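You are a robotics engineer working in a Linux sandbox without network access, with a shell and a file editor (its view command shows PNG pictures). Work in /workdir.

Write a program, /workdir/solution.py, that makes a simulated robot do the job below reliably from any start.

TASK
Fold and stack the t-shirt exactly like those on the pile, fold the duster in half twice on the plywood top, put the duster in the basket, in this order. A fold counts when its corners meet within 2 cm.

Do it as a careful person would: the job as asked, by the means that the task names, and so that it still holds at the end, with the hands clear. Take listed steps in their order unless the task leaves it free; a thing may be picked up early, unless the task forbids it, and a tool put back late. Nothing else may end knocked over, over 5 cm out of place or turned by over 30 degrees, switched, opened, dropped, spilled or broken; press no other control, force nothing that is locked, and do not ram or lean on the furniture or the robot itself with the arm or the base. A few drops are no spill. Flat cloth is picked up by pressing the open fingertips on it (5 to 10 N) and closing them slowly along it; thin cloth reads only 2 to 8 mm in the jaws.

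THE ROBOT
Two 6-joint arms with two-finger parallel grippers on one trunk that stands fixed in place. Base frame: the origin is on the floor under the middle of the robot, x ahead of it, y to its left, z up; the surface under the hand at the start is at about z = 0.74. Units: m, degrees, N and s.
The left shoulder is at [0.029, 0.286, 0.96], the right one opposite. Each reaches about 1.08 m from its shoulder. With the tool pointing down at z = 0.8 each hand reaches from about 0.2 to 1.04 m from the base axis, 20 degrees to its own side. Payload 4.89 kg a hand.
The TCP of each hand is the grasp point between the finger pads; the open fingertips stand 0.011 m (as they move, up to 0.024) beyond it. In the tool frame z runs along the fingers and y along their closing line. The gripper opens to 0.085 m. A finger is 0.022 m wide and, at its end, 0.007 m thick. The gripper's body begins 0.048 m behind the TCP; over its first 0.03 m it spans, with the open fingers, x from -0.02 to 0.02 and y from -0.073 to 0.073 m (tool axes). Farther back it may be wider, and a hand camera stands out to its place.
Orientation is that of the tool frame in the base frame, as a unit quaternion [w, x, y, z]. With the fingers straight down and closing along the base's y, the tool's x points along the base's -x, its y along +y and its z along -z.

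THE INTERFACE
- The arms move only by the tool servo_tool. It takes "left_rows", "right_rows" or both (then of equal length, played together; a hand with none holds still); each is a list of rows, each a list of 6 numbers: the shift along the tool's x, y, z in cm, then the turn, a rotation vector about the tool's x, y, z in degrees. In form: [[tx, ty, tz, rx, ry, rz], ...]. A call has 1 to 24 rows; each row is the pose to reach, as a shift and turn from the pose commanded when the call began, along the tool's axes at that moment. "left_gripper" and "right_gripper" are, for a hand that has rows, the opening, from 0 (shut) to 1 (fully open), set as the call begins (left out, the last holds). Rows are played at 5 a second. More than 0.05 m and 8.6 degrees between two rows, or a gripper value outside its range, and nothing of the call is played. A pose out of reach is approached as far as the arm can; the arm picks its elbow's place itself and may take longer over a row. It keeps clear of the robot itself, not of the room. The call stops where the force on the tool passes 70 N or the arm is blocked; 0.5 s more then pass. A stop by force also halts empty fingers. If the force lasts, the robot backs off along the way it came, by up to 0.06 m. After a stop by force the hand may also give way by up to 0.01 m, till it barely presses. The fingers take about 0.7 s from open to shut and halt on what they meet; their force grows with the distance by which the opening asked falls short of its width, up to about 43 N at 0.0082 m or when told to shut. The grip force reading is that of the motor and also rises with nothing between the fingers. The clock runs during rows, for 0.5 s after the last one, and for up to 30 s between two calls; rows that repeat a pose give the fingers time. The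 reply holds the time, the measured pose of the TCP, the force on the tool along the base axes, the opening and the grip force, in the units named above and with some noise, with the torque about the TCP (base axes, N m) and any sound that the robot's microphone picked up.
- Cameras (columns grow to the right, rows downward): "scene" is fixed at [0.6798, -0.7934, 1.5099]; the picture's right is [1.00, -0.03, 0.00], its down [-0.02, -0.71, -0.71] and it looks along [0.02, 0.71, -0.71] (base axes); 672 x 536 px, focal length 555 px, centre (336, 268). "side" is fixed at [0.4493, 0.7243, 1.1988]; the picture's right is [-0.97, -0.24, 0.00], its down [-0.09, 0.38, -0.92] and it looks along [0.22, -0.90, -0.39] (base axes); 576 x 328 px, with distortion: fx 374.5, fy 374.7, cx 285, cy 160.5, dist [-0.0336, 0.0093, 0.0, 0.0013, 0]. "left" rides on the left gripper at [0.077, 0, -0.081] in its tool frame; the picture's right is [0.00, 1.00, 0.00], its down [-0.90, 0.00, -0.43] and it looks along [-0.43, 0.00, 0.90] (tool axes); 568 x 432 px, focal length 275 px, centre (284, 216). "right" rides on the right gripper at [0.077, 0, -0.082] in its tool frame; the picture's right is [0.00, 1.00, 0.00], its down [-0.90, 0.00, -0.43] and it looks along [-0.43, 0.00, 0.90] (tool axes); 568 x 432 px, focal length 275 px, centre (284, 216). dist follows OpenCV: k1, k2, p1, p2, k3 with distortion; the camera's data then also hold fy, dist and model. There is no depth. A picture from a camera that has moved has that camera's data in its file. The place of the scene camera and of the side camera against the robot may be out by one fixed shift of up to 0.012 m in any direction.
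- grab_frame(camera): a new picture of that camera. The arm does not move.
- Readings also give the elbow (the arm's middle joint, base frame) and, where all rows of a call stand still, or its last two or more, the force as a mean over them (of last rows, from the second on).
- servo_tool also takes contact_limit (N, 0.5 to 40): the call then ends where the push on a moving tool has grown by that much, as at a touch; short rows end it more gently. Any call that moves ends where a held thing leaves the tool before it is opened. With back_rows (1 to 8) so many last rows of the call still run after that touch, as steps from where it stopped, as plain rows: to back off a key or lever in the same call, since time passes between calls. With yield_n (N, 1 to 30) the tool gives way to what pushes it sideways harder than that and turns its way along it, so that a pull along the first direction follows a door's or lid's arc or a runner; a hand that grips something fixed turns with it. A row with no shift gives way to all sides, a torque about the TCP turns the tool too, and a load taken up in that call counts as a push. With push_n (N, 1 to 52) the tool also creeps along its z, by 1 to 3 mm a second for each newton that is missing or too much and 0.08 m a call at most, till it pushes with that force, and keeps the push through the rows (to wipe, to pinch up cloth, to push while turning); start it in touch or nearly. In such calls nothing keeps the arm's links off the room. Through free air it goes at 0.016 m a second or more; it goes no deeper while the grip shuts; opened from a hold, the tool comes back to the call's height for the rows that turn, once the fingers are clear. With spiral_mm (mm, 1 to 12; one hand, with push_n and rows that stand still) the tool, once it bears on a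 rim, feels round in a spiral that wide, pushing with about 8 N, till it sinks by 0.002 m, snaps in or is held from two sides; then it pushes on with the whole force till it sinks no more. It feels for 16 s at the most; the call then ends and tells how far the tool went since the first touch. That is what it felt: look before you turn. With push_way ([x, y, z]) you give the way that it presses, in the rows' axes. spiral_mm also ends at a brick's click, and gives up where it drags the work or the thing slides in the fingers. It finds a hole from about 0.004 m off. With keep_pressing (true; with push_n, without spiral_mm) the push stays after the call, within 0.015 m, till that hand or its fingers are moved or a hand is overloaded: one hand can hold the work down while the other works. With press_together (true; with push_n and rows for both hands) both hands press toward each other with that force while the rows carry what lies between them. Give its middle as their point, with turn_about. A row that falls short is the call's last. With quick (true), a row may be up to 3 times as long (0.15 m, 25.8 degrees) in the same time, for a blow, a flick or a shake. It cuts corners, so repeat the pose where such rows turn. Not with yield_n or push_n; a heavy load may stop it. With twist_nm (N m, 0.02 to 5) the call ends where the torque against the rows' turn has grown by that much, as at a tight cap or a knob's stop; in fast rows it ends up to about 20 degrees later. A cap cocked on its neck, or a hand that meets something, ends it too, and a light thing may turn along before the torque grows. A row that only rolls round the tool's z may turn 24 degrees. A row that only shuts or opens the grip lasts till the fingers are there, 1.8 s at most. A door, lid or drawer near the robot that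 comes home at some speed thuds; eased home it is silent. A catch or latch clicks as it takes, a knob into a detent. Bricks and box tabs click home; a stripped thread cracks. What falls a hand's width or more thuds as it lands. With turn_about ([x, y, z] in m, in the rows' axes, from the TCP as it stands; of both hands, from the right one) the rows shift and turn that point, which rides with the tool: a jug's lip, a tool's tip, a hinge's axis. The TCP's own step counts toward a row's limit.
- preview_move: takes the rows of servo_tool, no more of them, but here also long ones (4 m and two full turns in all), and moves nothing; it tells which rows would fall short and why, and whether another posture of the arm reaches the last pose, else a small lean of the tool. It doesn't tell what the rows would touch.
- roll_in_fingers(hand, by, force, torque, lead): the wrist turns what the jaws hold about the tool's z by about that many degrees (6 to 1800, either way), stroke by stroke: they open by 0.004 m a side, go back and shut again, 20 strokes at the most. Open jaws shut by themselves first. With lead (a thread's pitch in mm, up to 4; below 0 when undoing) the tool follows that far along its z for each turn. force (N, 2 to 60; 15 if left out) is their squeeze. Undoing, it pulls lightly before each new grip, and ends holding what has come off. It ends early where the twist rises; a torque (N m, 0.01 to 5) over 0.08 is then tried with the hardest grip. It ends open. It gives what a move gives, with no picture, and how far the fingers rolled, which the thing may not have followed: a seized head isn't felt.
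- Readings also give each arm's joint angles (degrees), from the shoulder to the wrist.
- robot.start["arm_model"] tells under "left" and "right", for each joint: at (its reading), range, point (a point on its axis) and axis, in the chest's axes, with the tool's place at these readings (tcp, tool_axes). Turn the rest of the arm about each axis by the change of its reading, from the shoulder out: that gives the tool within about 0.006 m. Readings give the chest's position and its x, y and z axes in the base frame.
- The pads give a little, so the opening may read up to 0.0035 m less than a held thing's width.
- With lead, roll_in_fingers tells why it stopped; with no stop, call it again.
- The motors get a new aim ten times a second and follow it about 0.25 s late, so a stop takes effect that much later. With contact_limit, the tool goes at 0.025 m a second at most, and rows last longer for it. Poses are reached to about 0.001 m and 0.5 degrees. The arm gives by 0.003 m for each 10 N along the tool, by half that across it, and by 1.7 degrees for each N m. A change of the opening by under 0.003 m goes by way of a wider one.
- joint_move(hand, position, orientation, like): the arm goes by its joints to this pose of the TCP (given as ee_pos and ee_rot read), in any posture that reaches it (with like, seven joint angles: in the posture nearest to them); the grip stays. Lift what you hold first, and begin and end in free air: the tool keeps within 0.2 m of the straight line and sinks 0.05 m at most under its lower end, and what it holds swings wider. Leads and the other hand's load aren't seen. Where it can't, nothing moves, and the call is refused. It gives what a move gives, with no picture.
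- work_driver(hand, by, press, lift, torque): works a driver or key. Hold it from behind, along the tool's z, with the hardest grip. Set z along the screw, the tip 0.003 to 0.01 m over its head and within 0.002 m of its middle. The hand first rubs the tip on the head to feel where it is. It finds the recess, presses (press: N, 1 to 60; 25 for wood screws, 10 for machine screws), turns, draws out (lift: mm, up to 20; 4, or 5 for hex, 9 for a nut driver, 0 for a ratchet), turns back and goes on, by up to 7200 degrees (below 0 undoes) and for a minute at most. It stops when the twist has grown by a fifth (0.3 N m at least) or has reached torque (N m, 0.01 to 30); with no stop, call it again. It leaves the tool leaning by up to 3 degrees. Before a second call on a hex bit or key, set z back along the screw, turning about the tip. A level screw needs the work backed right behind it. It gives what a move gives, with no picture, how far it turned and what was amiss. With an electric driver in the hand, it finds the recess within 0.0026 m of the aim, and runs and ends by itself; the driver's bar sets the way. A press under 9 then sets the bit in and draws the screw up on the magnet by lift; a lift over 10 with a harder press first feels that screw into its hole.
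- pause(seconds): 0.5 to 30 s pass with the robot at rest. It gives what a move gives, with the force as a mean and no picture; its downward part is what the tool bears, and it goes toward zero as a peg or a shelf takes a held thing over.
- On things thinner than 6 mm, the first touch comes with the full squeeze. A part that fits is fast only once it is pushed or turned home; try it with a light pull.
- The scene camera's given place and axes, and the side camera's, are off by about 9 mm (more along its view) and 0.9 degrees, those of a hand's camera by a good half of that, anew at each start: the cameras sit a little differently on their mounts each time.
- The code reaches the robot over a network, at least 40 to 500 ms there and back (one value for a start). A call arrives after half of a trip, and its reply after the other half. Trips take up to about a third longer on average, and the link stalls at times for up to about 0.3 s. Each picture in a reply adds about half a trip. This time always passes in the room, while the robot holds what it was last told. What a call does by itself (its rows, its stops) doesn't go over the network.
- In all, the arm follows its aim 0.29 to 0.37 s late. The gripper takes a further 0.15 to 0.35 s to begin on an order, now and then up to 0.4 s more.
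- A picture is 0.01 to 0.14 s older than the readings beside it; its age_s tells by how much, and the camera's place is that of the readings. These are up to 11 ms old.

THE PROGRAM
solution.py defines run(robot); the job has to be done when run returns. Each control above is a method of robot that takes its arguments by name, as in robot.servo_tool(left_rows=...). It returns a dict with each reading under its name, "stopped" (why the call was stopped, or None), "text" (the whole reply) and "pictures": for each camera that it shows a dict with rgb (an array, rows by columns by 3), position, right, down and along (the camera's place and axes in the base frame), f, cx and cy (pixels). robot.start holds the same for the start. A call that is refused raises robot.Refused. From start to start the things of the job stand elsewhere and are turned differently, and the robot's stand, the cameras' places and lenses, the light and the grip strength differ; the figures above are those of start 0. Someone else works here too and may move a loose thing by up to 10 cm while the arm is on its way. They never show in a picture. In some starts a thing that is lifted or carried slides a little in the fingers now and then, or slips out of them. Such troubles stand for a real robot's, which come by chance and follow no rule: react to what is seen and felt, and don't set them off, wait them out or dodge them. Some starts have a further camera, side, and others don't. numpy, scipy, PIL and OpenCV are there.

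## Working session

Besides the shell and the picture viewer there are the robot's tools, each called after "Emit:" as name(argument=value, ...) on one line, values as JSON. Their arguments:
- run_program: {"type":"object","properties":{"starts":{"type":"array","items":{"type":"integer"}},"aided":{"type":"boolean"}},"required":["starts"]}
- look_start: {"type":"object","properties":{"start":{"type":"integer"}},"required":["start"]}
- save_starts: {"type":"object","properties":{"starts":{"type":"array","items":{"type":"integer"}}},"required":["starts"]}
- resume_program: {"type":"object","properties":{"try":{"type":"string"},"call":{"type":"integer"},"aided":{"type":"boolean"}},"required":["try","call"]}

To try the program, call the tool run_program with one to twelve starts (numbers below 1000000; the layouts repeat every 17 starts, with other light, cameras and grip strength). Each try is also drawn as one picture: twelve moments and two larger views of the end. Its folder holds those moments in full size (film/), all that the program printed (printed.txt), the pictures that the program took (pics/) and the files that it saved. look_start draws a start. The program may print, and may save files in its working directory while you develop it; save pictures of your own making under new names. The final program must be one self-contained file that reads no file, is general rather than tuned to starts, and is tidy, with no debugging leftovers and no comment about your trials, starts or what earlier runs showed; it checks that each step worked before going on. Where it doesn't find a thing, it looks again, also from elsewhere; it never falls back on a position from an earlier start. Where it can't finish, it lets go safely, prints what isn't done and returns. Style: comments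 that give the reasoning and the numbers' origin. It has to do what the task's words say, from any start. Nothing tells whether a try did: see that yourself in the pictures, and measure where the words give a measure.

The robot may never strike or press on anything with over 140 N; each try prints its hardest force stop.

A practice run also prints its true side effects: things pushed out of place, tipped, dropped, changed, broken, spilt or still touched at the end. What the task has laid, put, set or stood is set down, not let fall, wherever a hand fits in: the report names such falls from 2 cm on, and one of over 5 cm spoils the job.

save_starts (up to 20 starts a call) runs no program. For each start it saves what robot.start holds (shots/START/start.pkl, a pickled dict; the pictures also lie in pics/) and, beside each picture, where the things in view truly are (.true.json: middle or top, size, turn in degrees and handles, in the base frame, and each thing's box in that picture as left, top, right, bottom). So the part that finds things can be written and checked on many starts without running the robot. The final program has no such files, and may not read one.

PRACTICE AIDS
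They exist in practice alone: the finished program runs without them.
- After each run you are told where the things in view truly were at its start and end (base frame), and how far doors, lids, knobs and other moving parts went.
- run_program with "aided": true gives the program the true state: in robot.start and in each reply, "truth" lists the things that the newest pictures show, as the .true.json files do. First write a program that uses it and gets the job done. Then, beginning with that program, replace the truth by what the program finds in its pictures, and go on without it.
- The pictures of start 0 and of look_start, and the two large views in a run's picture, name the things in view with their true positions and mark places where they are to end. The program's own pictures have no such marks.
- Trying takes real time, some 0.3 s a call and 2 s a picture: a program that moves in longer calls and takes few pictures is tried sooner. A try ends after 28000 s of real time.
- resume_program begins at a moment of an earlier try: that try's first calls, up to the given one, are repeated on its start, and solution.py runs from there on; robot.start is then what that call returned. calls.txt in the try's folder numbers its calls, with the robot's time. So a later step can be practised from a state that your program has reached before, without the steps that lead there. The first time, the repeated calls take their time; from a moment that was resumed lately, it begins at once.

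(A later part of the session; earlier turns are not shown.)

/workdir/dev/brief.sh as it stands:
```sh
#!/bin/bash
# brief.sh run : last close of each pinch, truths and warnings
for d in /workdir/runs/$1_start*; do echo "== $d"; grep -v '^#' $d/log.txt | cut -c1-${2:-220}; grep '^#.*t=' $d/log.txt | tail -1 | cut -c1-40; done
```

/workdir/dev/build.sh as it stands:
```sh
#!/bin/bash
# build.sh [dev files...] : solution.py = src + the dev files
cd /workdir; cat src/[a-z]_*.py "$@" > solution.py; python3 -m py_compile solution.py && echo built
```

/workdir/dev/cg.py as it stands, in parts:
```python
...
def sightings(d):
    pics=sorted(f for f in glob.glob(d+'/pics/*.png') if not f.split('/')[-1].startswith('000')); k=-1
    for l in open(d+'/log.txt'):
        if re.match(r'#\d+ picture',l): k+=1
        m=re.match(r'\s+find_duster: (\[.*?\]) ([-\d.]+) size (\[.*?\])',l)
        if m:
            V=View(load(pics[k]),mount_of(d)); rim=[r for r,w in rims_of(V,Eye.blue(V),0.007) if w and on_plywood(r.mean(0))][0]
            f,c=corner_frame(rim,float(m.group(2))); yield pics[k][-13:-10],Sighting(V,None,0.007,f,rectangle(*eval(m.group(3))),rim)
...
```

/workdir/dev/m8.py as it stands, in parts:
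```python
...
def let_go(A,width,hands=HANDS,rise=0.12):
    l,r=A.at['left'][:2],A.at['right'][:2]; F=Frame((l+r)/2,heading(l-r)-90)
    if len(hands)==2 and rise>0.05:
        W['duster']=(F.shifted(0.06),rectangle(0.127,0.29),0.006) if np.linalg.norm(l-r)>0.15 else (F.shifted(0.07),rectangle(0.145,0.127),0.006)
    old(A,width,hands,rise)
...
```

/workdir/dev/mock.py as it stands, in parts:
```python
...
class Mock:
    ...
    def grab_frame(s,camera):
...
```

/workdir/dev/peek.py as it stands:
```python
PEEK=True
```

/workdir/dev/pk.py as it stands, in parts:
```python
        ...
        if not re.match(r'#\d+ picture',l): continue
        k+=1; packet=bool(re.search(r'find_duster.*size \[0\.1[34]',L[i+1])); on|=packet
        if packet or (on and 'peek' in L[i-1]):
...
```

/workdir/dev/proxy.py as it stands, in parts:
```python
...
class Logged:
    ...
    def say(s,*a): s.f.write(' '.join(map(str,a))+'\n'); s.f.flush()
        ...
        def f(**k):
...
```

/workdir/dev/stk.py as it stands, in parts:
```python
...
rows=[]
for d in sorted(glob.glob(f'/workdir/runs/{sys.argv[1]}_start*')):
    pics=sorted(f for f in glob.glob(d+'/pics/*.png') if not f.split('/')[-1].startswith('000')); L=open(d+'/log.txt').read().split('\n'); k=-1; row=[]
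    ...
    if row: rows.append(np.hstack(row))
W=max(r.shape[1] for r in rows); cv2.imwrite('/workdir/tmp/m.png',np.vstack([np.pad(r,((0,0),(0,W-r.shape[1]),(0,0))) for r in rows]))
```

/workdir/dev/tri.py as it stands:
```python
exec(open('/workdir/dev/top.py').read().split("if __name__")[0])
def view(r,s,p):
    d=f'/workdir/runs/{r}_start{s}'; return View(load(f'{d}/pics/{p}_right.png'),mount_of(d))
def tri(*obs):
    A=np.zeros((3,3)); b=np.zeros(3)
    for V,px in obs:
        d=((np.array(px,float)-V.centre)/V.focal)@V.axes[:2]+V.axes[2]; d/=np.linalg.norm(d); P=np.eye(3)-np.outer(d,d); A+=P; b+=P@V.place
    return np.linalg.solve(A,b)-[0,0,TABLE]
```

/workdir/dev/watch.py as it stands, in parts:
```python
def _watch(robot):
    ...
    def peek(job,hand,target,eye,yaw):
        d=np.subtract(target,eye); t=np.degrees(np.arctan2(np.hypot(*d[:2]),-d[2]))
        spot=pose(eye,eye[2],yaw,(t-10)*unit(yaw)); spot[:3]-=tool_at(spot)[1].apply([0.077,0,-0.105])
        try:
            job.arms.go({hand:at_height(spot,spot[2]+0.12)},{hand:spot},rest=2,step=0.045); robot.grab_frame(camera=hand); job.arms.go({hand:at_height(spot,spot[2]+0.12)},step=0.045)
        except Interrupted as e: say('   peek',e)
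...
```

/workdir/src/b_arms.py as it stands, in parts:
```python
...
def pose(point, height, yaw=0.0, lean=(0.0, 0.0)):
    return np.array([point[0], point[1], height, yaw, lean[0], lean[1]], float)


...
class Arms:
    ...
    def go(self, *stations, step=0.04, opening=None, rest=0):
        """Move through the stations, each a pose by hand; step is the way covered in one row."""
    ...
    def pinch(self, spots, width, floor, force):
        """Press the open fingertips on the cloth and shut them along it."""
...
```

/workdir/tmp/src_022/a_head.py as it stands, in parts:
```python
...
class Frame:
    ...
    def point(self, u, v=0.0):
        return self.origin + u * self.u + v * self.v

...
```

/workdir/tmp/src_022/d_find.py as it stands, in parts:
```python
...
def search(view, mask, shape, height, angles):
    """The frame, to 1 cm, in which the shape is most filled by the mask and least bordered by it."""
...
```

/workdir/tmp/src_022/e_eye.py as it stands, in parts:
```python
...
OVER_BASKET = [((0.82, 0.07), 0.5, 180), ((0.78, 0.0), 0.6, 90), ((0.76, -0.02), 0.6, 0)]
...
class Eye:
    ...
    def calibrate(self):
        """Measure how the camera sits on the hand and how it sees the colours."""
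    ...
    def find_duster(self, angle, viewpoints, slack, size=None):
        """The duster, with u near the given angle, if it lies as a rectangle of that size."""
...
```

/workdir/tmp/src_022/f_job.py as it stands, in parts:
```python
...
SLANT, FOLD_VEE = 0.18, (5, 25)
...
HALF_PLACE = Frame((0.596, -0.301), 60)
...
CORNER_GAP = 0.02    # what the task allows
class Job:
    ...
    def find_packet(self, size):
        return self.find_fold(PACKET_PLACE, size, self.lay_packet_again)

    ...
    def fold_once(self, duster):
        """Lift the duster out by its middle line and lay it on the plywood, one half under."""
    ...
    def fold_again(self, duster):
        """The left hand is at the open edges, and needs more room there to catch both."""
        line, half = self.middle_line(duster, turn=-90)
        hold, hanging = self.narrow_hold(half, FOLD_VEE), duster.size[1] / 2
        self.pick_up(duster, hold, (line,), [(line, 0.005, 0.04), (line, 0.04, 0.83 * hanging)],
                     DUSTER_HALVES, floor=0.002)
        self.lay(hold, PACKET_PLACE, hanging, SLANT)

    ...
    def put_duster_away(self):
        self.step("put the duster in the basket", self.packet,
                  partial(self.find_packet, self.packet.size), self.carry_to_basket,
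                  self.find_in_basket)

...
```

```bash
cd /workdir && dev/brief.sh 023 170; python3 dev/cg.py 023; python3 dev/tips.py 023; cat > dev/allpics.py <<'E'
"""all pictures after the first half-fold sighting, cropped on the duster: python3 dev/allpics.py NNN [size] [max]"""
import sys,re,glob,cv2,numpy as np
rows=[]; S=int(sys.argv[2]) if len(sys.argv)>2 else 240; N=int(sys.argv[3]) if len(sys.argv)>3 else 8
for d in sorted(glob.glob(f'/workdir/runs/{sys.argv[1]}_start*')):
    pics=sorted(f for f in glob.glob(d+'/pics/*.png') if not f.split('/')[-1].startswith('000'))
    L=open(d+'/log.txt').read().split('\n'); k=-1; row=[]; on=False
    for i,l in enumerate(L):
        if not re.match(r'#\d+ picture',l): continue
        k+=1; on|=bool(re.search(r'find_duster.*size \[0\.1',L[i+1]))
        if on and not re.search('has_moved|has_gone|find:',L[i+1]):
            im=cv2.imread(pics[k]); m=((im[...,0].astype(int)-im[...,2])>45).astype('u1'); m=cv2.morphologyEx(m,cv2.MORPH_OPEN,np.ones((5,5)))
            if not m.any(): continue
            n,lab,st,_=cv2.connectedComponentsWithStats(m); x,y,w,h,_=st[1+st[1:,4].argmax()]; s=int(max(w,h)*0.55); cx,cy=x+w//2,y+h//2
            if 'left' in l: cx,cy,s=284,310,130
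            im=cv2.copyMakeBorder(im,s,s,s,s,0)[cy:cy+2*s,cx:cx+2*s]; im=cv2.resize(im,(S,S),interpolation=cv2.INTER_CUBIC)
            cv2.putText(im,d[-3:]+' '+pics[k].split('/')[-1][:3],(3,12),0,0.45,(0,255,255),1); row.append(im)
    rows.append(row[:N])
n=max(map(len,rows)); cv2.imwrite('/workdir/tmp/m.png',np.vstack([np.hstack(r+[np.zeros((S,S,3),'u1')]*(n-len(r))) for r in rows]))
E
python3 dev/allpics.py 023
```

```text
== /workdir/runs/023_start404
   calibrate: ([0.3, -2.6, -0.9, -1.6, -7.7, -4.5], 0.139)
   pinch: [0.0853, 0.0042]
   find_duster: [0.809, 0.082] -0.5 size [0.247, 0.284] worst [0.002, 0.007, 0.009] gap 0.010
   has_moved: False
   pinch: [0.003, 0.0028]
   find_duster: [0.587, -0.319] 58.9 size [0.123, 0.284] worst [0.002, 0.004, 0.005] gap 0.001
   cycle 0.05 2.5
   pinch: [0.0066, 0.05]
   lifted 0.0066
   find_duster: [0.588, -0.318] 58.4 size [0.123, 0.284] worst [0.002, 0.004, 0.006] gap 0.005
   cycle 0.05 7
   pinch: [0.0071, 0.0502]
   lifted 0.0071
   find_duster: [0.59, -0.315] 60.1 size [0.123, 0.284] worst [0.004, 0.008, 0.01] gap 0.017
   has_moved: False
   pinch: [0.007, 0.0035]
   find_duster: [0.583, -0.289] -28.6 size [0.142, 0.123] worst [0.002, 0.005, 0.008] gap 0.012
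   find: [0.808, 0.078] 0.4 size [0.29, 0.33] worst [0.002, 0.008, 0.04]
   has_moved: False
   pinch: [0.0114, 0.0042]
   has_gone: False
   find_duster: [0.813, 0.082] 5.4 size [0.142, 0.123] worst [0.004, 0.006, 0.008] gap 0.011
   PRINT all done
#109 [918s t=259.1] away/peek/go | r [0.
== /workdir/runs/023_start405
   calibrate: ([0.7, -2.8, 2.8, -3.7, -0.7, -2.7], 0.149)
   pinch: [0.0851, 0.0041]
   find_duster: [0.82, 0.08] -2.9 size [0.25, 0.284] worst [0.003, 0.008, 0.01] gap 0.008
   has_moved: False
   pinch: [0.0022, 0.0034]
   find_duster: [0.584, -0.319] 59.8 size [0.125, 0.284] worst [0.003, 0.005, 0.007] gap 0.001
   cycle 0.03 7
   pinch: [0.0095, 0.0505]
   lifted 0.0026
   find_duster: [0.591, -0.297] 68.4 size [0.125, 0.284] worst [0.006, 0.014, 0.018] gap 0.043
   cycle 0.05 7
   pinch: [0.0055, 0.0503]
   lifted 0.003
   find_duster: [0.597, -0.298] 73.1 size [0.125, 0.284] worst [0.004, 0.013, 0.015] gap 0.030
   has_moved: False
   pinch: [0.0079, 0.0043]
   find_duster: [0.586, -0.286] -23.5 size [0.142, 0.125] worst [0.002, 0.01, 0.024] gap 0.012
   find: [0.817, 0.078] -1.2 size [0.29, 0.33] worst [0.003, 0.009, 0.038]
   has_moved: False
   pinch: [0.0033, 0.004]
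   has_gone: False
   find_duster: [0.82, 0.076] -1.9 size [0.142, 0.125] worst [0.004, 0.015, 0.03] gap 0.027
   PRINT all done
#108 [866s t=250.9] away/peek/go | r [0.
== /workdir/runs/023_start406
   calibrate: ([-0.5, 3.2, 1.1, 0.8, 2.5, -17.6], 0.138)
   pinch: [0.0853, 0.0035]
   find_duster: [0.789, 0.096] -2.3 size [0.247, 0.284] worst [0.003, 0.007, 0.009] gap 0.011
   has_moved: False
   pinch: [0.0025, 0.0029]
   find_duster: [0.587, -0.32] 58.9 size [0.124, 0.284] worst [0.002, 0.004, 0.005] gap 0.002
   cycle 0.04 4
   pinch: [0.0039, 0.05]
   lifted 0.0039
   find_duster: [0.59, -0.314] 59.2 size [0.124, 0.284] worst [0.003, 0.005, 0.006] gap 0.008
   cycle 0.05 10
   pinch: [0.0063, 0.05]
   lifted 0.0057
   find_duster: [0.59, -0.315] 62.5 size [0.124, 0.284] worst [0.002, 0.005, 0.005] gap 0.007
   has_moved: False
   pinch: [0.0065, 0.0055]
   find_duster: [0.584, -0.294] -23.2 size [0.142, 0.124] worst [0.003, 0.012, 0.019] gap 0.001
   find: [0.787, 0.093] -1.4 size [0.29, 0.33] worst [0.003, 0.006, 0.04]
   has_moved: False
   pinch: [0.0064, 0.0045]
   has_gone: False
   find_duster: [0.772, 0.095] -2.4 size [0.142, 0.124] worst [0.003, 0.008, 0.011] gap 0.018
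   PRINT all done
#108 [978s t=268.1] away/peek/go | r [0.
== /workdir/runs/023_start407
   calibrate: ([-2.4, 0.6, 2.1, 2.2, 7.3, -13.8], 0.141)
   pinch: [0.0853, 0.0034]
   find_duster: [0.789, 0.098] -2.6 size [0.249, 0.283] worst [0.003, 0.008, 0.009] gap 0.011
   has_moved: False
   pinch: [0.003, 0.003]
   find_duster: [0.588, -0.32] 58.6 size [0.125, 0.283] worst [0.002, 0.005, 0.006] gap 0.001
   cycle 0.05 7
   pinch: [0.0051, 0.0504]
   lifted 0.0051
   find_duster: [0.591, -0.319] 59.5 size [0.125, 0.283] worst [0.003, 0.005, 0.006] gap 0.005
   cycle 0.05 7
   pinch: [0.0063, 0.0502]
   lifted 0.0063
   find_duster: [0.59, -0.318] 59.8 size [0.125, 0.283] worst [0.003, 0.005, 0.007] gap 0.007
   has_moved: False
   pinch: [0.0067, 0.0048]
   find_duster: [0.571, -0.296] -39.0 size [0.142, 0.125] worst [0.006, 0.014, 0.019] gap 0.033
   find: [0.788, 0.094] -1.8 size [0.29, 0.33] worst [0.002, 0.009, 0.039]
   has_moved: False
   pinch: [0.0073, 0.0088]
   has_gone: False
   find_duster: [0.787, 0.086] -6.5 size [0.142, 0.125] worst [0.003, 0.009, 0.012] gap 0.020
   PRINT all done
#109 [922s t=280.3] away/peek/go | r [0.
023_start404 052S u[-7, -2] v0 g2 | 074S u[-8, -2] v-3 g5 | 094S u[-1, 6] v-15 g18 | 111P u[-7, -4] v15 g13 | 135P u[10, 6] v7 g11
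023_start405 051S u[-9, -6] v1 g1 | 071S u[-12, 25] v-32 g42 | 092S u[-3, 14] v-24 g30 | 109P u[6, 6] v12 g12 | 133P u[0, 8] v27 g26
023_start406 053S u[-8, -5] v0 g2 | 074S u[-10, -6] v-6 g8 | 093S u[-11, -5] v-5 g7 | 110P u[-2, -9] v1 g1 | 134P u[0, -26] v19 g17
023_start407 052S u[-11, -6] v1 g1 | 074S u[-12, -7] v-3 g5 | 094S u[-11, -4] v-5 g7 | 111P u[-12, -37] v35 g33 | 135P u[-1, -19] v22 g20
404 111 table  (67,-68,5) (76,50,5) (65,69,7)
404 135 basket (50,-66,12) (65,-51,31) (76,41,6) (72,62,7)
405 109 table  (71,-67,?) (96,21,3) (72,70,1)
405 133 basket (66,-73,23) (101,-1,6) (70,75,5)
406 110 table  (33,-81,6) (64,-58,17) (73,51,2) (71,64,2)
406 134 basket (59,-69,11) (71,-49,26) (80,50,8) (73,72,9)
407 111 table  (58,-78,8) (84,-38,18) (74,66,2) (70,82,3)
407 135 basket (60,-70,12) (75,-47,22) (75,-47,22) (74,57,7) (71,75,7) (71,75,7)
```

View /workdir/tmp/m.png

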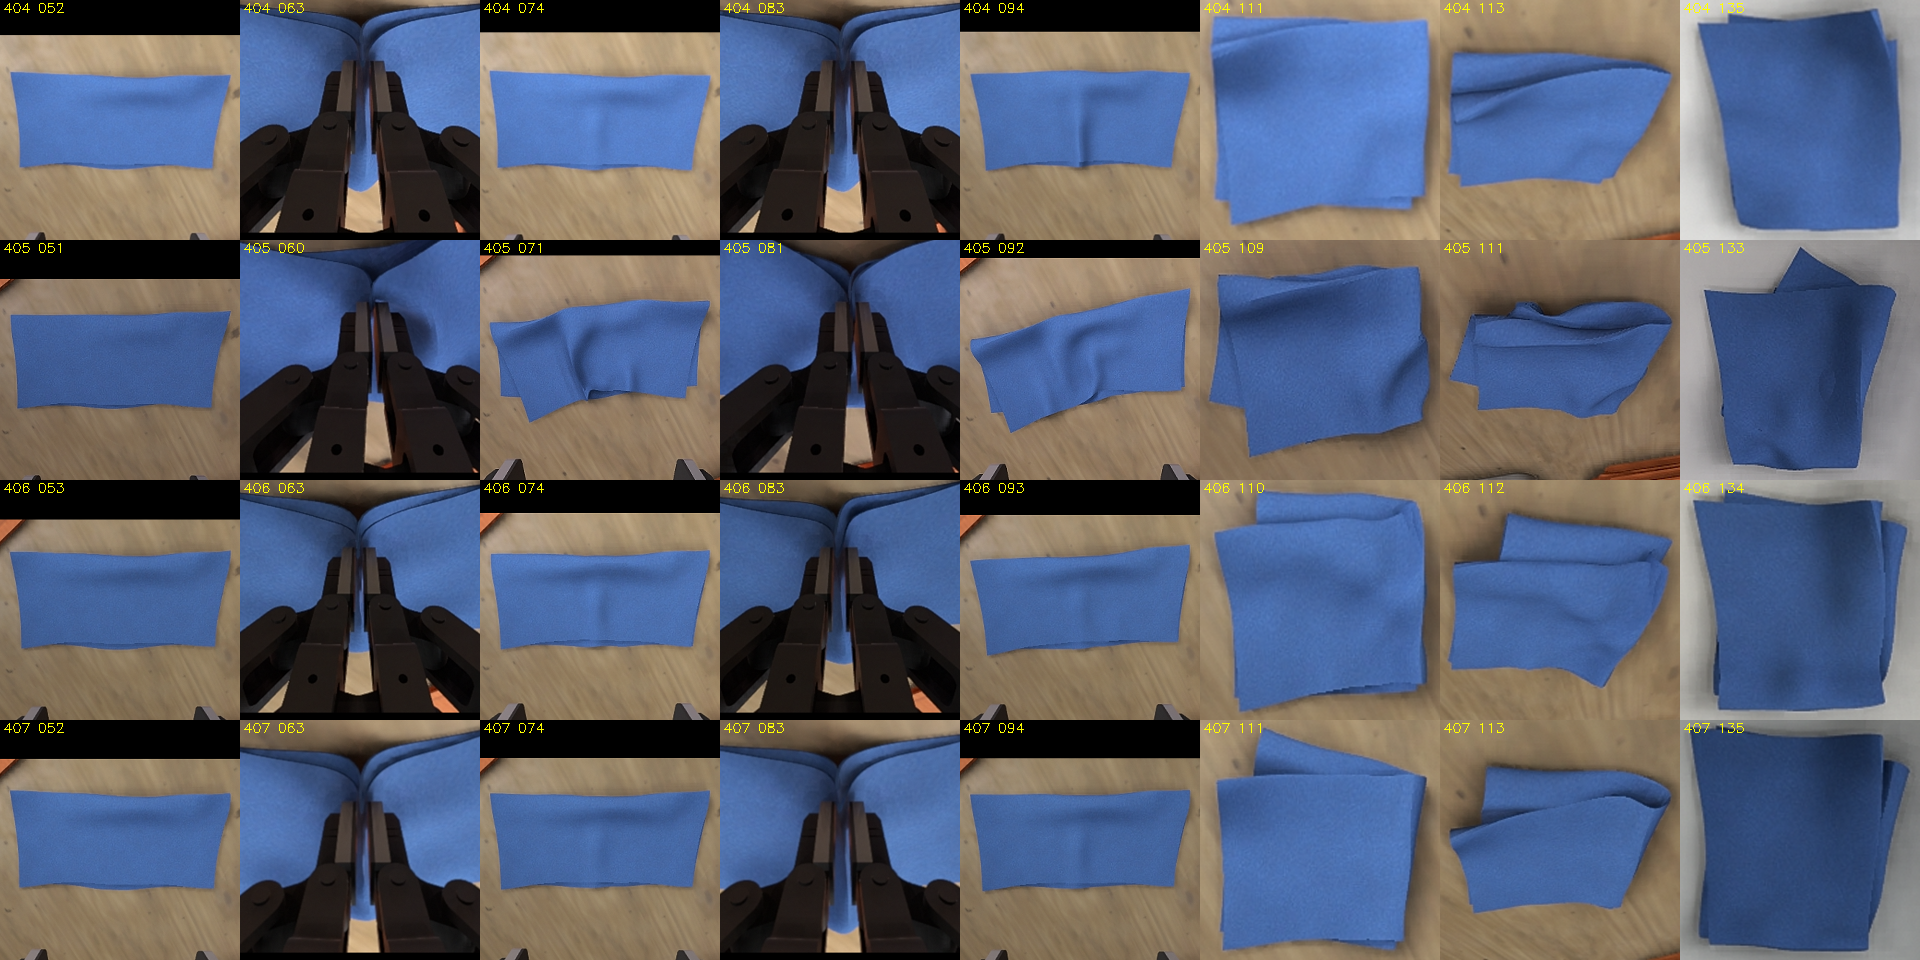

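```bash
cd /workdir
for s in 406 407 404; do tac runs/023_start$s/log.txt | sed -n '/size \[0.142/,/fold_again.pick_up.go/p' | tac | sed -n '/fold_again.pick_up.go/,/size \[0.142/p' | cut -c1-190; done; cat dev/mock.py | head -120
```

```text
#72 [636s t=180.6] fold_again/pick_up/go | l [0.606, -0.281, 0.852] F[-0.5, -0.4, 0.3] o0.0853 | r [0.568, -0.357, 0.85] F[0.7, 0.1, -0.9] o0.0852
#73 picture right
   has_moved: False
#74 [642s t=182.7] new/pinch/go | l [0.608, -0.28, 0.775] F[0.0, -0.7, 0.0] o0.05 | r [0.568, -0.356, 0.777] F[-0.2, 0.4, -0.3] o0.0503
#75 [648s t=184.3] pick_up/new/pinch push | l [0.608, -0.281, 0.764] F[0.7, 1.8, 7.9] o0.0507 | r [0.569, -0.353, 0.765] F[0.3, -0.2, 4.3] o0.0503
#76 [653s t=185.5] pick_up/new/pinch push | l [0.608, -0.281, 0.764] F[-0.1, 2.1, 8.2] o0.0503 | r [0.57, -0.353, 0.765] F[-2.4, -2.2, 7.2] o0.0506
#77 [660s t=187.1] new/pinch/slide_fingers push | l [0.608, -0.282, 0.767] F[-0.2, -1.2, 8.7] o0.0252 | r [0.571, -0.353, 0.768] F[1.7, -0.8, 9.7] o0.0256
#78 [695s t=193.1] new/pinch/slide_fingers shut | l [0.608, -0.282, 0.768] F[0.6, -2.0, 7.5] o0.0065 | r [0.57, -0.353, 0.768] F[-0.1, 0.6, 8.1] o0.0055
   pinch: [0.0065, 0.0055]
#79 [710s t=195.6] pick_up/carry/go | l [0.646, -0.296, 0.879] F[-0.4, -1.6, 0.1] o0.0045 | r [0.606, -0.372, 0.879] F[1.1, 1.0, -0.4] o0.0027
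#80 [731s t=198.6] draw_down/carry/go | l [0.75, -0.323, 0.922] F[0.2, 0.0, 0.1] o0.0045 | r [0.718, -0.398, 0.924] F[-0.6, -0.9, -0.4] o0.0027
#81 [753s t=202.6] draw_down/carry/go | l [0.542, -0.233, 0.774] F[0.7, -0.1, 1.8] o0.0045 | r [0.503, -0.301, 0.774] F[0.6, -0.4, 2.6] o0.0027
#82 [762s t=204.7] lay/let_go/go | l [0.542, -0.233, 0.773] F[-0.3, -0.6, 0.2] o0.0284 | r [0.503, -0.301, 0.773] F[0.3, -0.2, -0.1] o0.0274
#83 [768s t=206.5] lay/let_go/go | l [0.522, -0.217, 0.892] F[-0.2, 0.0, -0.9] o0.0284 | r [0.469, -0.306, 0.894] F[0.5, -0.1, 0.3] o0.0274
#84 [773s t=211.3] <genexpr>/picture_from/go | l [0.42, 0.328, 1.092] F[0.4, 0.8, 0.5] o0.0849 | r [0.626, -0.248, 0.946] F[-0.7, 0.2, 1.0] o0.085
#85 picture right
   find_duster: [0.584, -0.294] -23.2 size [0.142, 0.124] worst [0.003, 0.012, 0.019] gap 0.001
#73 [633s t=190.5] fold_again/pick_up/go | l [0.608, -0.285, 0.852] F[-0.6, 0.7, -0.2] o0.0848 | r [0.566, -0.361, 0.85] F[0.1, -0.1, 0.6] o0.085
#74 picture right
   has_moved: False
#75 [638s t=193.1] new/pinch/go | l [0.608, -0.285, 0.775] F[0.0, 0.3, 0.4] o0.0499 | r [0.566, -0.36, 0.776] F[-0.9, -0.7, 0.4] o0.0505
#76 [644s t=194.9] pick_up/new/pinch push | l [0.609, -0.286, 0.764] F[0.1, 1.3, 7.8] o0.0509 | r [0.567, -0.356, 0.765] F[0.2, -0.1, 3.0] o0.0505
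#77 [651s t=196.3] pick_up/new/pinch push | l [0.608, -0.286, 0.764] F[1.1, 0.6, 8.4] o0.0509 | r [0.567, -0.356, 0.764] F[-1.2, -0.9, 7.6] o0.0511
#78 [663s t=198.9] new/pinch/slide_fingers push | l [0.609, -0.287, 0.767] F[1.0, -1.9, 6.9] o0.023 | r [0.567, -0.356, 0.767] F[-1.8, 1.5, 8.3] o0.023
#79 [676s t=201.3] new/pinch/slide_fingers shut | l [0.609, -0.287, 0.768] F[0.5, -1.7, 6.3] o0.0067 | r [0.567, -0.357, 0.768] F[0.4, -1.4, 7.2] o0.0048
   pinch: [0.0067, 0.0048]
#80 [689s t=203.3] pick_up/carry/go | l [0.64, -0.305, 0.879] F[0.8, -0.3, -0.3] o0.0067 | r [0.601, -0.378, 0.879] F[-0.4, 0.4, 0.1] o0.0048
#81 [707s t=206.5] draw_down/carry/go | l [0.75, -0.321, 0.92] F[-0.7, 0.1, -0.7] o0.0065 | r [0.718, -0.399, 0.923] F[0.5, 0.1, -0.7] o0.0048
#82 [733s t=211.3] draw_down/carry/go | l [0.542, -0.231, 0.773] F[0.3, -0.3, -0.7] o0.007 | r [0.503, -0.301, 0.774] F[-0.2, 0.4, 0.5] o0.004
#83 [740s t=213.4] lay/let_go/go | l [0.542, -0.231, 0.773] F[-0.7, -0.3, -0.7] o0.0274 | r [0.503, -0.301, 0.774] F[-1.0, -0.5, -0.6] o0.0278
#84 [746s t=215.3] lay/let_go/go | l [0.523, -0.213, 0.892] F[0.0, 0.0, 0.6] o0.0274 | r [0.47, -0.308, 0.893] F[0.3, 0.4, -0.4] o0.0278
#85 [751s t=220.3] <genexpr>/picture_from/go | l [0.42, 0.33, 1.092] F[0.4, -0.9, -1.0] o0.0847 | r [0.627, -0.247, 0.947] F[0.5, 0.4, 0.5] o0.0851
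#86 picture right
   find_duster: [0.571, -0.296] -39.0 size [0.142, 0.125] worst [0.006, 0.014, 0.019] gap 0.033
#73 [634s t=177.1] fold_again/pick_up/go | l [0.609, -0.286, 0.852] F[-0.3, -0.2, -0.4] o0.0855 | r [0.562, -0.361, 0.851] F[0.1, 0.3, -0.4] o0.0854
#74 picture right
   has_moved: False
#75 [639s t=179.1] new/pinch/go | l [0.61, -0.288, 0.776] F[0.7, 0.6, -1.1] o0.0504 | r [0.561, -0.362, 0.777] F[-0.2, -0.1, 0.1] o0.0497
#76 [645s t=180.8] pick_up/new/pinch push | l [0.607, -0.286, 0.764] F[-0.4, 0.9, 8.8] o0.0506 | r [0.564, -0.36, 0.765] F[-1.1, -1.4, 4.9] o0.0503
#77 [650s t=182.0] pick_up/new/pinch push | l [0.607, -0.286, 0.764] F[-1.1, 2.2, 6.7] o0.0506 | r [0.564, -0.36, 0.765] F[-1.9, -1.9, 6.9] o0.0508
#78 [661s t=184.2] new/pinch/slide_fingers push | l [0.607, -0.286, 0.767] F[1.1, 1.2, 7.9] o0.0237 | r [0.566, -0.36, 0.768] F[2.4, 0.4, 7.6] o0.0221
#79 [695s t=190.2] new/pinch/slide_fingers shut | l [0.608, -0.286, 0.767] F[-0.4, 0.5, 7.5] o0.007 | r [0.564, -0.36, 0.768] F[1.3, 0.9, 7.5] o0.0035
   pinch: [0.007, 0.0035]
#80 [708s t=192.0] pick_up/carry/go | l [0.639, -0.304, 0.877] F[0.5, 0.0, -0.3] o0.0064 | r [0.599, -0.38, 0.88] F[0.2, -0.1, -0.6] o0.0035
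#81 [726s t=195.1] draw_down/carry/go | l [0.751, -0.318, 0.92] F[0.2, -0.1, -0.4] o0.006 | r [0.718, -0.4, 0.924] F[0.1, -0.3, -0.9] o0.0035
#82 [748s t=199.1] draw_down/carry/go | l [0.544, -0.229, 0.773] F[0.7, 0.3, 3.0] o0.0068 | r [0.502, -0.302, 0.773] F[0.6, 1.0, 0.7] o0.0041
#83 [756s t=201.1] lay/let_go/go | l [0.544, -0.229, 0.772] F[-0.2, -0.1, 0.0] o0.0278 | r [0.502, -0.302, 0.773] F[-0.7, 0.6, -0.1] o0.0283
#84 [762s t=203.0] lay/let_go/go | l [0.524, -0.212, 0.894] F[-0.3, 0.4, 0.5] o0.0278 | r [0.469, -0.309, 0.892] F[0.0, 0.2, 0.1] o0.0283
#85 [766s t=207.8] <genexpr>/picture_from/go | l [0.421, 0.331, 1.092] F[0.5, 0.0, 0.9] o0.0852 | r [0.626, -0.248, 0.946] F[-1.0, -0.2, 0.2] o0.0849
#86 picture right
   find_duster: [0.583, -0.289] -28.6 size [0.142, 0.123] worst [0.002, 0.005, 0.008] gap 0.012
"""Kinematic stand-in for the robot: checks row limits, reach, joint ranges and clearances."""
import pickle,numpy as np,cv2,sys
from scipy.spatial.transform import Rotation as Rot
class Refused(Exception): pass
def segdist(a,b,c,d):
    t=np.linspace(0,1,12)[:,None]; P=a+t*(b-a); Q=c+t*(d-c); return np.linalg.norm(P[:,None]-Q,axis=-1).min()
class Mock:
    Refused=Refused
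    def __init__(s,start=0,paint=None,verbose=False):
        s.start=pickle.load(open(f'/workdir/shots/{start}/start.pkl','rb')); s.M=s.start['arm_model']; s.paint=paint; s.t=0; s.n=0; s.verbose=verbose
        s.q={h:np.array(s.M[h]['at']) for h in s.M}; s.cmd={h:s.fk(h,s.q[h])[:2] for h in s.M}; s.open={h:0.085 for h in s.M}; s.F={h:[0,0,0] for h in s.M}; s.held=lambda h:0.004; s.hook=None
    def fk(s,h,q):
        m=s.M[h]; R=Rot.identity(); t=np.zeros(3); pts=[];axs=[]
        for j in range(7):
            p=np.array(m['point'][j])+[0,0,0.96]; a=np.array(m['axis'][j]); pts.append(R.apply(p)+t); axs.append(R.apply(a))
            r=Rot.from_rotvec(a*(q[j]-m['at'][j]),degrees=True); t=t+R.apply(p-r.apply(p)); R=R*r
        return R.apply(np.array(m['tcp'])+[0,0,0.96])+t,R*Rot.from_matrix(np.array(m['tool_axes']).T),np.array(pts),np.array(axs)
    def ik(s,h,p,R):
        q=s.q[h].copy(); rg=np.array(s.M[h]['range'])
        for i in range(12):
            p0,R0,pts,axs=s.fk(h,q); e=np.r_[p-p0,0.3*(R*R0.inv()).as_rotvec()]
            if np.linalg.norm(e)<3e-4: break
            J=np.vstack([np.cross(axs,p0-pts).T,0.3*axs.T]); q=np.clip(q+np.degrees(np.linalg.solve(J.T@J+1e-5*np.eye(7),J.T@e)),rg[:,0],rg[:,1])
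        s.q[h]=q; return np.linalg.norm(e)
    def caps(s,h):
        p,R,pts,axs=s.fk(h,s.q[h]); z=R.apply([0,0,1]); x=R.apply([1,0,0]); y=R.apply([0,1,0]); c=p+0.08*x-0.09*z; w=0.02+s.open[h]/2.8
        return dict(upper=(pts[1],pts[3]-0.127*axs[1]*(1 if h=='left' else -1),0.055),fore=(pts[3],pts[4],0.045),w1=(pts[4],pts[5]+0.3*(pts[5]-pts[4]),0.04),w2=(pts[5],pts[6]+0.2*(pts[6]-pts[5]),0.04),w3=(pts[6]-0.03*z,p-0.09*z,0.04),
                    body=(p-0.055*z-w*y,p-0.055*z+w*y,0.02),finger=(p-0.05*z,p+0.012*z,0.011),cam=(c-0.008*y,c+0.008*y,0.022))
    def reply(s,text=''):
        r={'t':s.t,'stopped':None,'text':text}
        for h in s.M:
            p,R=s.fk(h,s.q[h])[:2]; r.update({h+'_ee_pos':p.tolist(),h+'_ee_rot':np.roll(R.as_quat(),1).tolist(),h+'_opening':s.open[h],h+'_ft_force':s.F[h],h+'_joint angles':np.round(s.q[h],0).tolist()})
        return r
    def servo_tool(s,**k):
        H=[h for h in s.M if h+'_rows' in k]; n=len(k[H[0]+'_rows']); assert 1<=n<=24; s.n+=1; c0=dict(s.cmd); notes={}
        for h in H:
            assert len(k[h+'_rows'])==n
            if h+'_gripper' in k: g=k[h+'_gripper']; assert 0<=g<=1; s.open[h]=g*0.085 if g>0 else s.held(h)
            s.F[h]=[0,0,k.get('push_n',0)]
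        for i in range(n):
            for h in H:
                r=np.array(k[h+'_rows'][i]); p=c0[h][0]+c0[h][1].apply(r[:3]/100); R=c0[h][1]*Rot.from_rotvec(r[3:],degrees=True)
                d,a=np.linalg.norm(p-s.cmd[h][0]),np.degrees((R*s.cmd[h][1].inv()).magnitude())
                if d>0.05 or a>8.6: raise Refused(f'row {i} {h} {d:.3f} {a:.1f}')
                s.cmd[h]=(p,R); e=s.ik(h,p,R)
                if e>0.002: notes['short '+h]=f'{e:.3f} at {np.round(p,2)}'
                if abs(s.q[h][6])>165 or s.q[h][3]>155 or s.q[h][3]<12: notes['range '+h]=str(np.round(s.q[h]))
            L,Rr=s.caps('left'),s.caps('right')
            d,a,b=min((segdist(*L[a][:2],*Rr[b][:2])-L[a][2]-Rr[b][2],a,b) for a in L for b in Rr)
            if d<0.03 and d<notes.get('_d',1): notes['_d']=d; notes['arms']=f'{d:.3f} {a}-{b}'
            for h,C in (('left',L),('right',Rr)):
                for a,(p,q,r) in C.items():
                    for e in (p,q):
                        if e[0]+r>1.01: notes['wall '+h]=f'{a} {e[0]+r:.3f}'
                        if a!='finger' and 0.24<e[0]+r and e[0]-r<0.61 and -0.065<e[1]+r and e[1]-r<0.25 and e[2]-r<0.83: notes['pile '+h]=f'{a} z{e[2]-r:.3f}'
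                        if a in('cam','w3','w2','w1') and e[2]-r<0.805: notes['low '+h]=f'{a} z{e[2]-r:.3f} at {np.round(e[:2],2)}'
        notes.pop('_d',0); s.t+=0.2*n+0.7; r=s.reply('\n'.join(f'{a}: {b}' for a,b in notes.items()) or 't:')
        if s.hook: s.hook(s,k,r)
        return r
    def grab_frame(s,camera):
        if camera not in s.M: return {'pictures':{camera:s.start['pictures'].get(camera)}}
        p,R=s.fk(camera,s.q[camera])[:2]
        c=dict(position=p+R.apply([0.077,0,-0.082]),right=R.apply([0,1,0]),down=R.apply([-0.902,0,-0.4315]),along=R.apply([-0.4315,0,0.902]),f=275.,cx=284.,cy=216.)
        v,u=np.mgrid[:432,:568]; d=((u+.5-284)/275)[...,None]*c['right']+((v+.5-216)/275)[...,None]*c['down']+c['along']
        im=np.zeros((432,568,3),np.uint8); im[:]=(190,165,125)
        for poly,z,col in s.paint(s):
            G=c['position'][:2]+d[...,:2]*(0.74+z-c['position'][2])/np.minimum(d[...,2:],-1e-3)
            m=np.zeros((2400,1400),np.uint8); cv2.fillPoly(m,[np.round((np.array(poly)+[0,1.7])*1000).astype('i4')],1)
            im[cv2.remap(m,(G[...,0]*1000).astype('f4'),((G[...,1]+1.7)*1000).astype('f4'),cv2.INTER_NEAREST)>0]=col
        c['rgb']=im; r=s.reply(); r['pictures']={camera:c}; return r
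```

```bash
cd /workdir && python3 - <<'E'
import cv2,numpy as np,glob
fs=['runs/023_start406/pics/110_right.png','runs/023_start406/pics/112_right.png','runs/023_start407/pics/111_right.png','runs/023_start407/pics/113_right.png','runs/022_start402/pics/071_right.png','runs/022_start402/pics/073_right.png']
out=[]
for f in fs:
    im=cv2.imread(f); m=((im[...,0].astype(int)-im[...,2])>45).astype('u1'); m=cv2.morphologyEx(m,cv2.MORPH_OPEN,np.ones((5,5)))
    n,lab,st,_=cv2.connectedComponentsWithStats(m); x,y,w,h,_=st[1+st[1:,4].argmax()]; s=int(max(w,h)*0.58); cx,cy=x+w//2,y+h//2
    im=cv2.copyMakeBorder(im,s,s,s,s,0)[cy:cy+2*s,cx:cx+2*s]; im=cv2.resize(im,(520,520),interpolation=cv2.INTER_CUBIC)
    g=cv2.cvtColor(im,cv2.COLOR_BGR2LAB); g[...,0]=cv2.createCLAHE(3,(3,3)).apply(g[...,0]); out.append(cv2.cvtColor(g,cv2.COLOR_LAB2BGR))
cv2.imwrite('tmp/m.png',np.vstack([np.hstack(out[0::2]),np.hstack(out[1::2])]))
E
```

```text
(no output)
```

View /workdir/tmp/m.png

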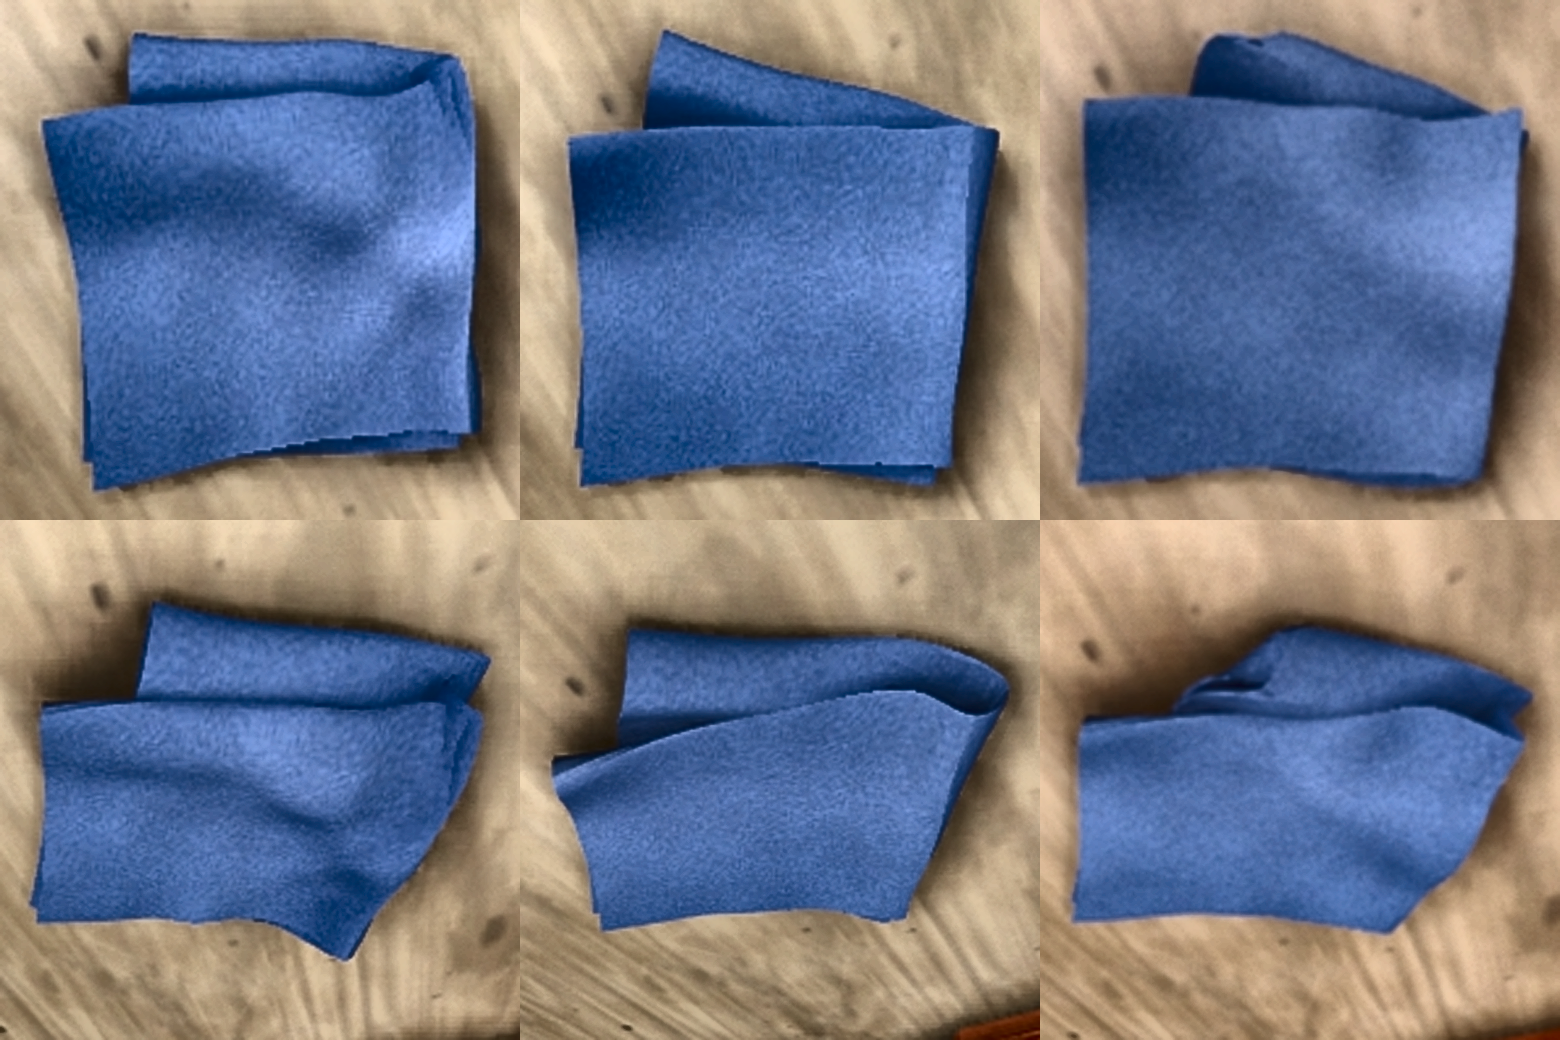

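```bash
cd /workdir && cat > dev/e10.py <<'E'

# the second fold, photographed
def drag_away(A):
    g=np.array([0.55,-0.74])
    A.go({'right':pose(g,0.15,90)}); A.pinch({'right':pose(g,0,90)},0.04,0,7)
    A.holding=set(); A.go({'right':pose(g+[0,-0.05],0.05,90)},{'right':pose((0.5,-1.1),0.1,90)},step=0.045); A.let_go(0.05,['right'],0.2)
def experiment(robot):
    J=Job(robot); n=robot.number; G=globals(); A=J.arms
    vee={0:(15,15),1:(22,5),2:(8,11),3:(5,22)}[n%4]; robot.say('vary',vee)
    G.update(SLANT=0.0,FOLD_VEE=vee,CORNER_GAP=0.1)
    J.eye.calibrate(); drag_away(J.arms)
    flat=J.eye.find_duster(0,OVER_BASKET,0.016); length,width=flat.size
    J.fold_once(flat); find_half=partial(J.find_fold,HALF_PLACE,(length/2,width)); half=find_half()
    old=Job.carry
    def snap(): robot.grab_frame(camera='right'); robot.say('   snap'); robot.grab_frame(camera='left'); robot.say('   snap')
    def carry(self,hold,*st,**k):
        if len(st)==3:
            mid=(st[0][0],*np.add(st[0][1:],st[1][1:])/2)
            old(self,hold,st[0],mid,**k); snap(); old(self,hold,st[1],**k); snap(); old(self,hold,st[2],**k); snap()
        else: old(self,hold,*st,**k); snap()
    Job.carry=carry; J.fold_again(half); Job.carry=old
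    J.packet=J.find_packet((width/2,length/2))
    P=J.packet.frame; peek(J,'right',(*P.point(0.06,0),0.0),(*P.point(0.06,-0.2),0.2),P.angle+90)
    J.put_duster_away(); print('all done')
def run(robot):
    robot=Logged(robot); _watch(robot)
    try: experiment(robot)
    except Exception:
        import traceback; robot.say('      !!',traceback.format_exc()[-900:]); print('crashed, see log')
E
dev/build.sh dev/proxy.py dev/peek.py dev/watch.py dev/e10.py && for n in 8 9 6 7; do echo == $n; python3 dev/m8.py $n 2>&1 | tail -30; done
```

```text
built
== 8
      1 arms: 0.024 w1-upper [-7,
      1 arms: 0.024 w1-upper [60,
all done
time 151 calls 59
== 9
      1 arms: 0.024 w1-upper [60,
      1 arms: 0.025 w1-upper [-7,
      2 low left: cam z0.802
      3 low left: cam z0.803
all done
time 152 calls 59
== 6
      1 arms: 0.023 w1-upper [60,
      1 arms: 0.024 w1-upper [-7,
all done
time 151 calls 59
== 7
      1 arms: 0.024 w1-upper [60,
      1 arms: 0.025 w1-upper [-7,
      1 range right: [-11. 11.
      2 low right: cam z0.796
      3 low right: cam z0.803
all done
time 152 calls 59
```

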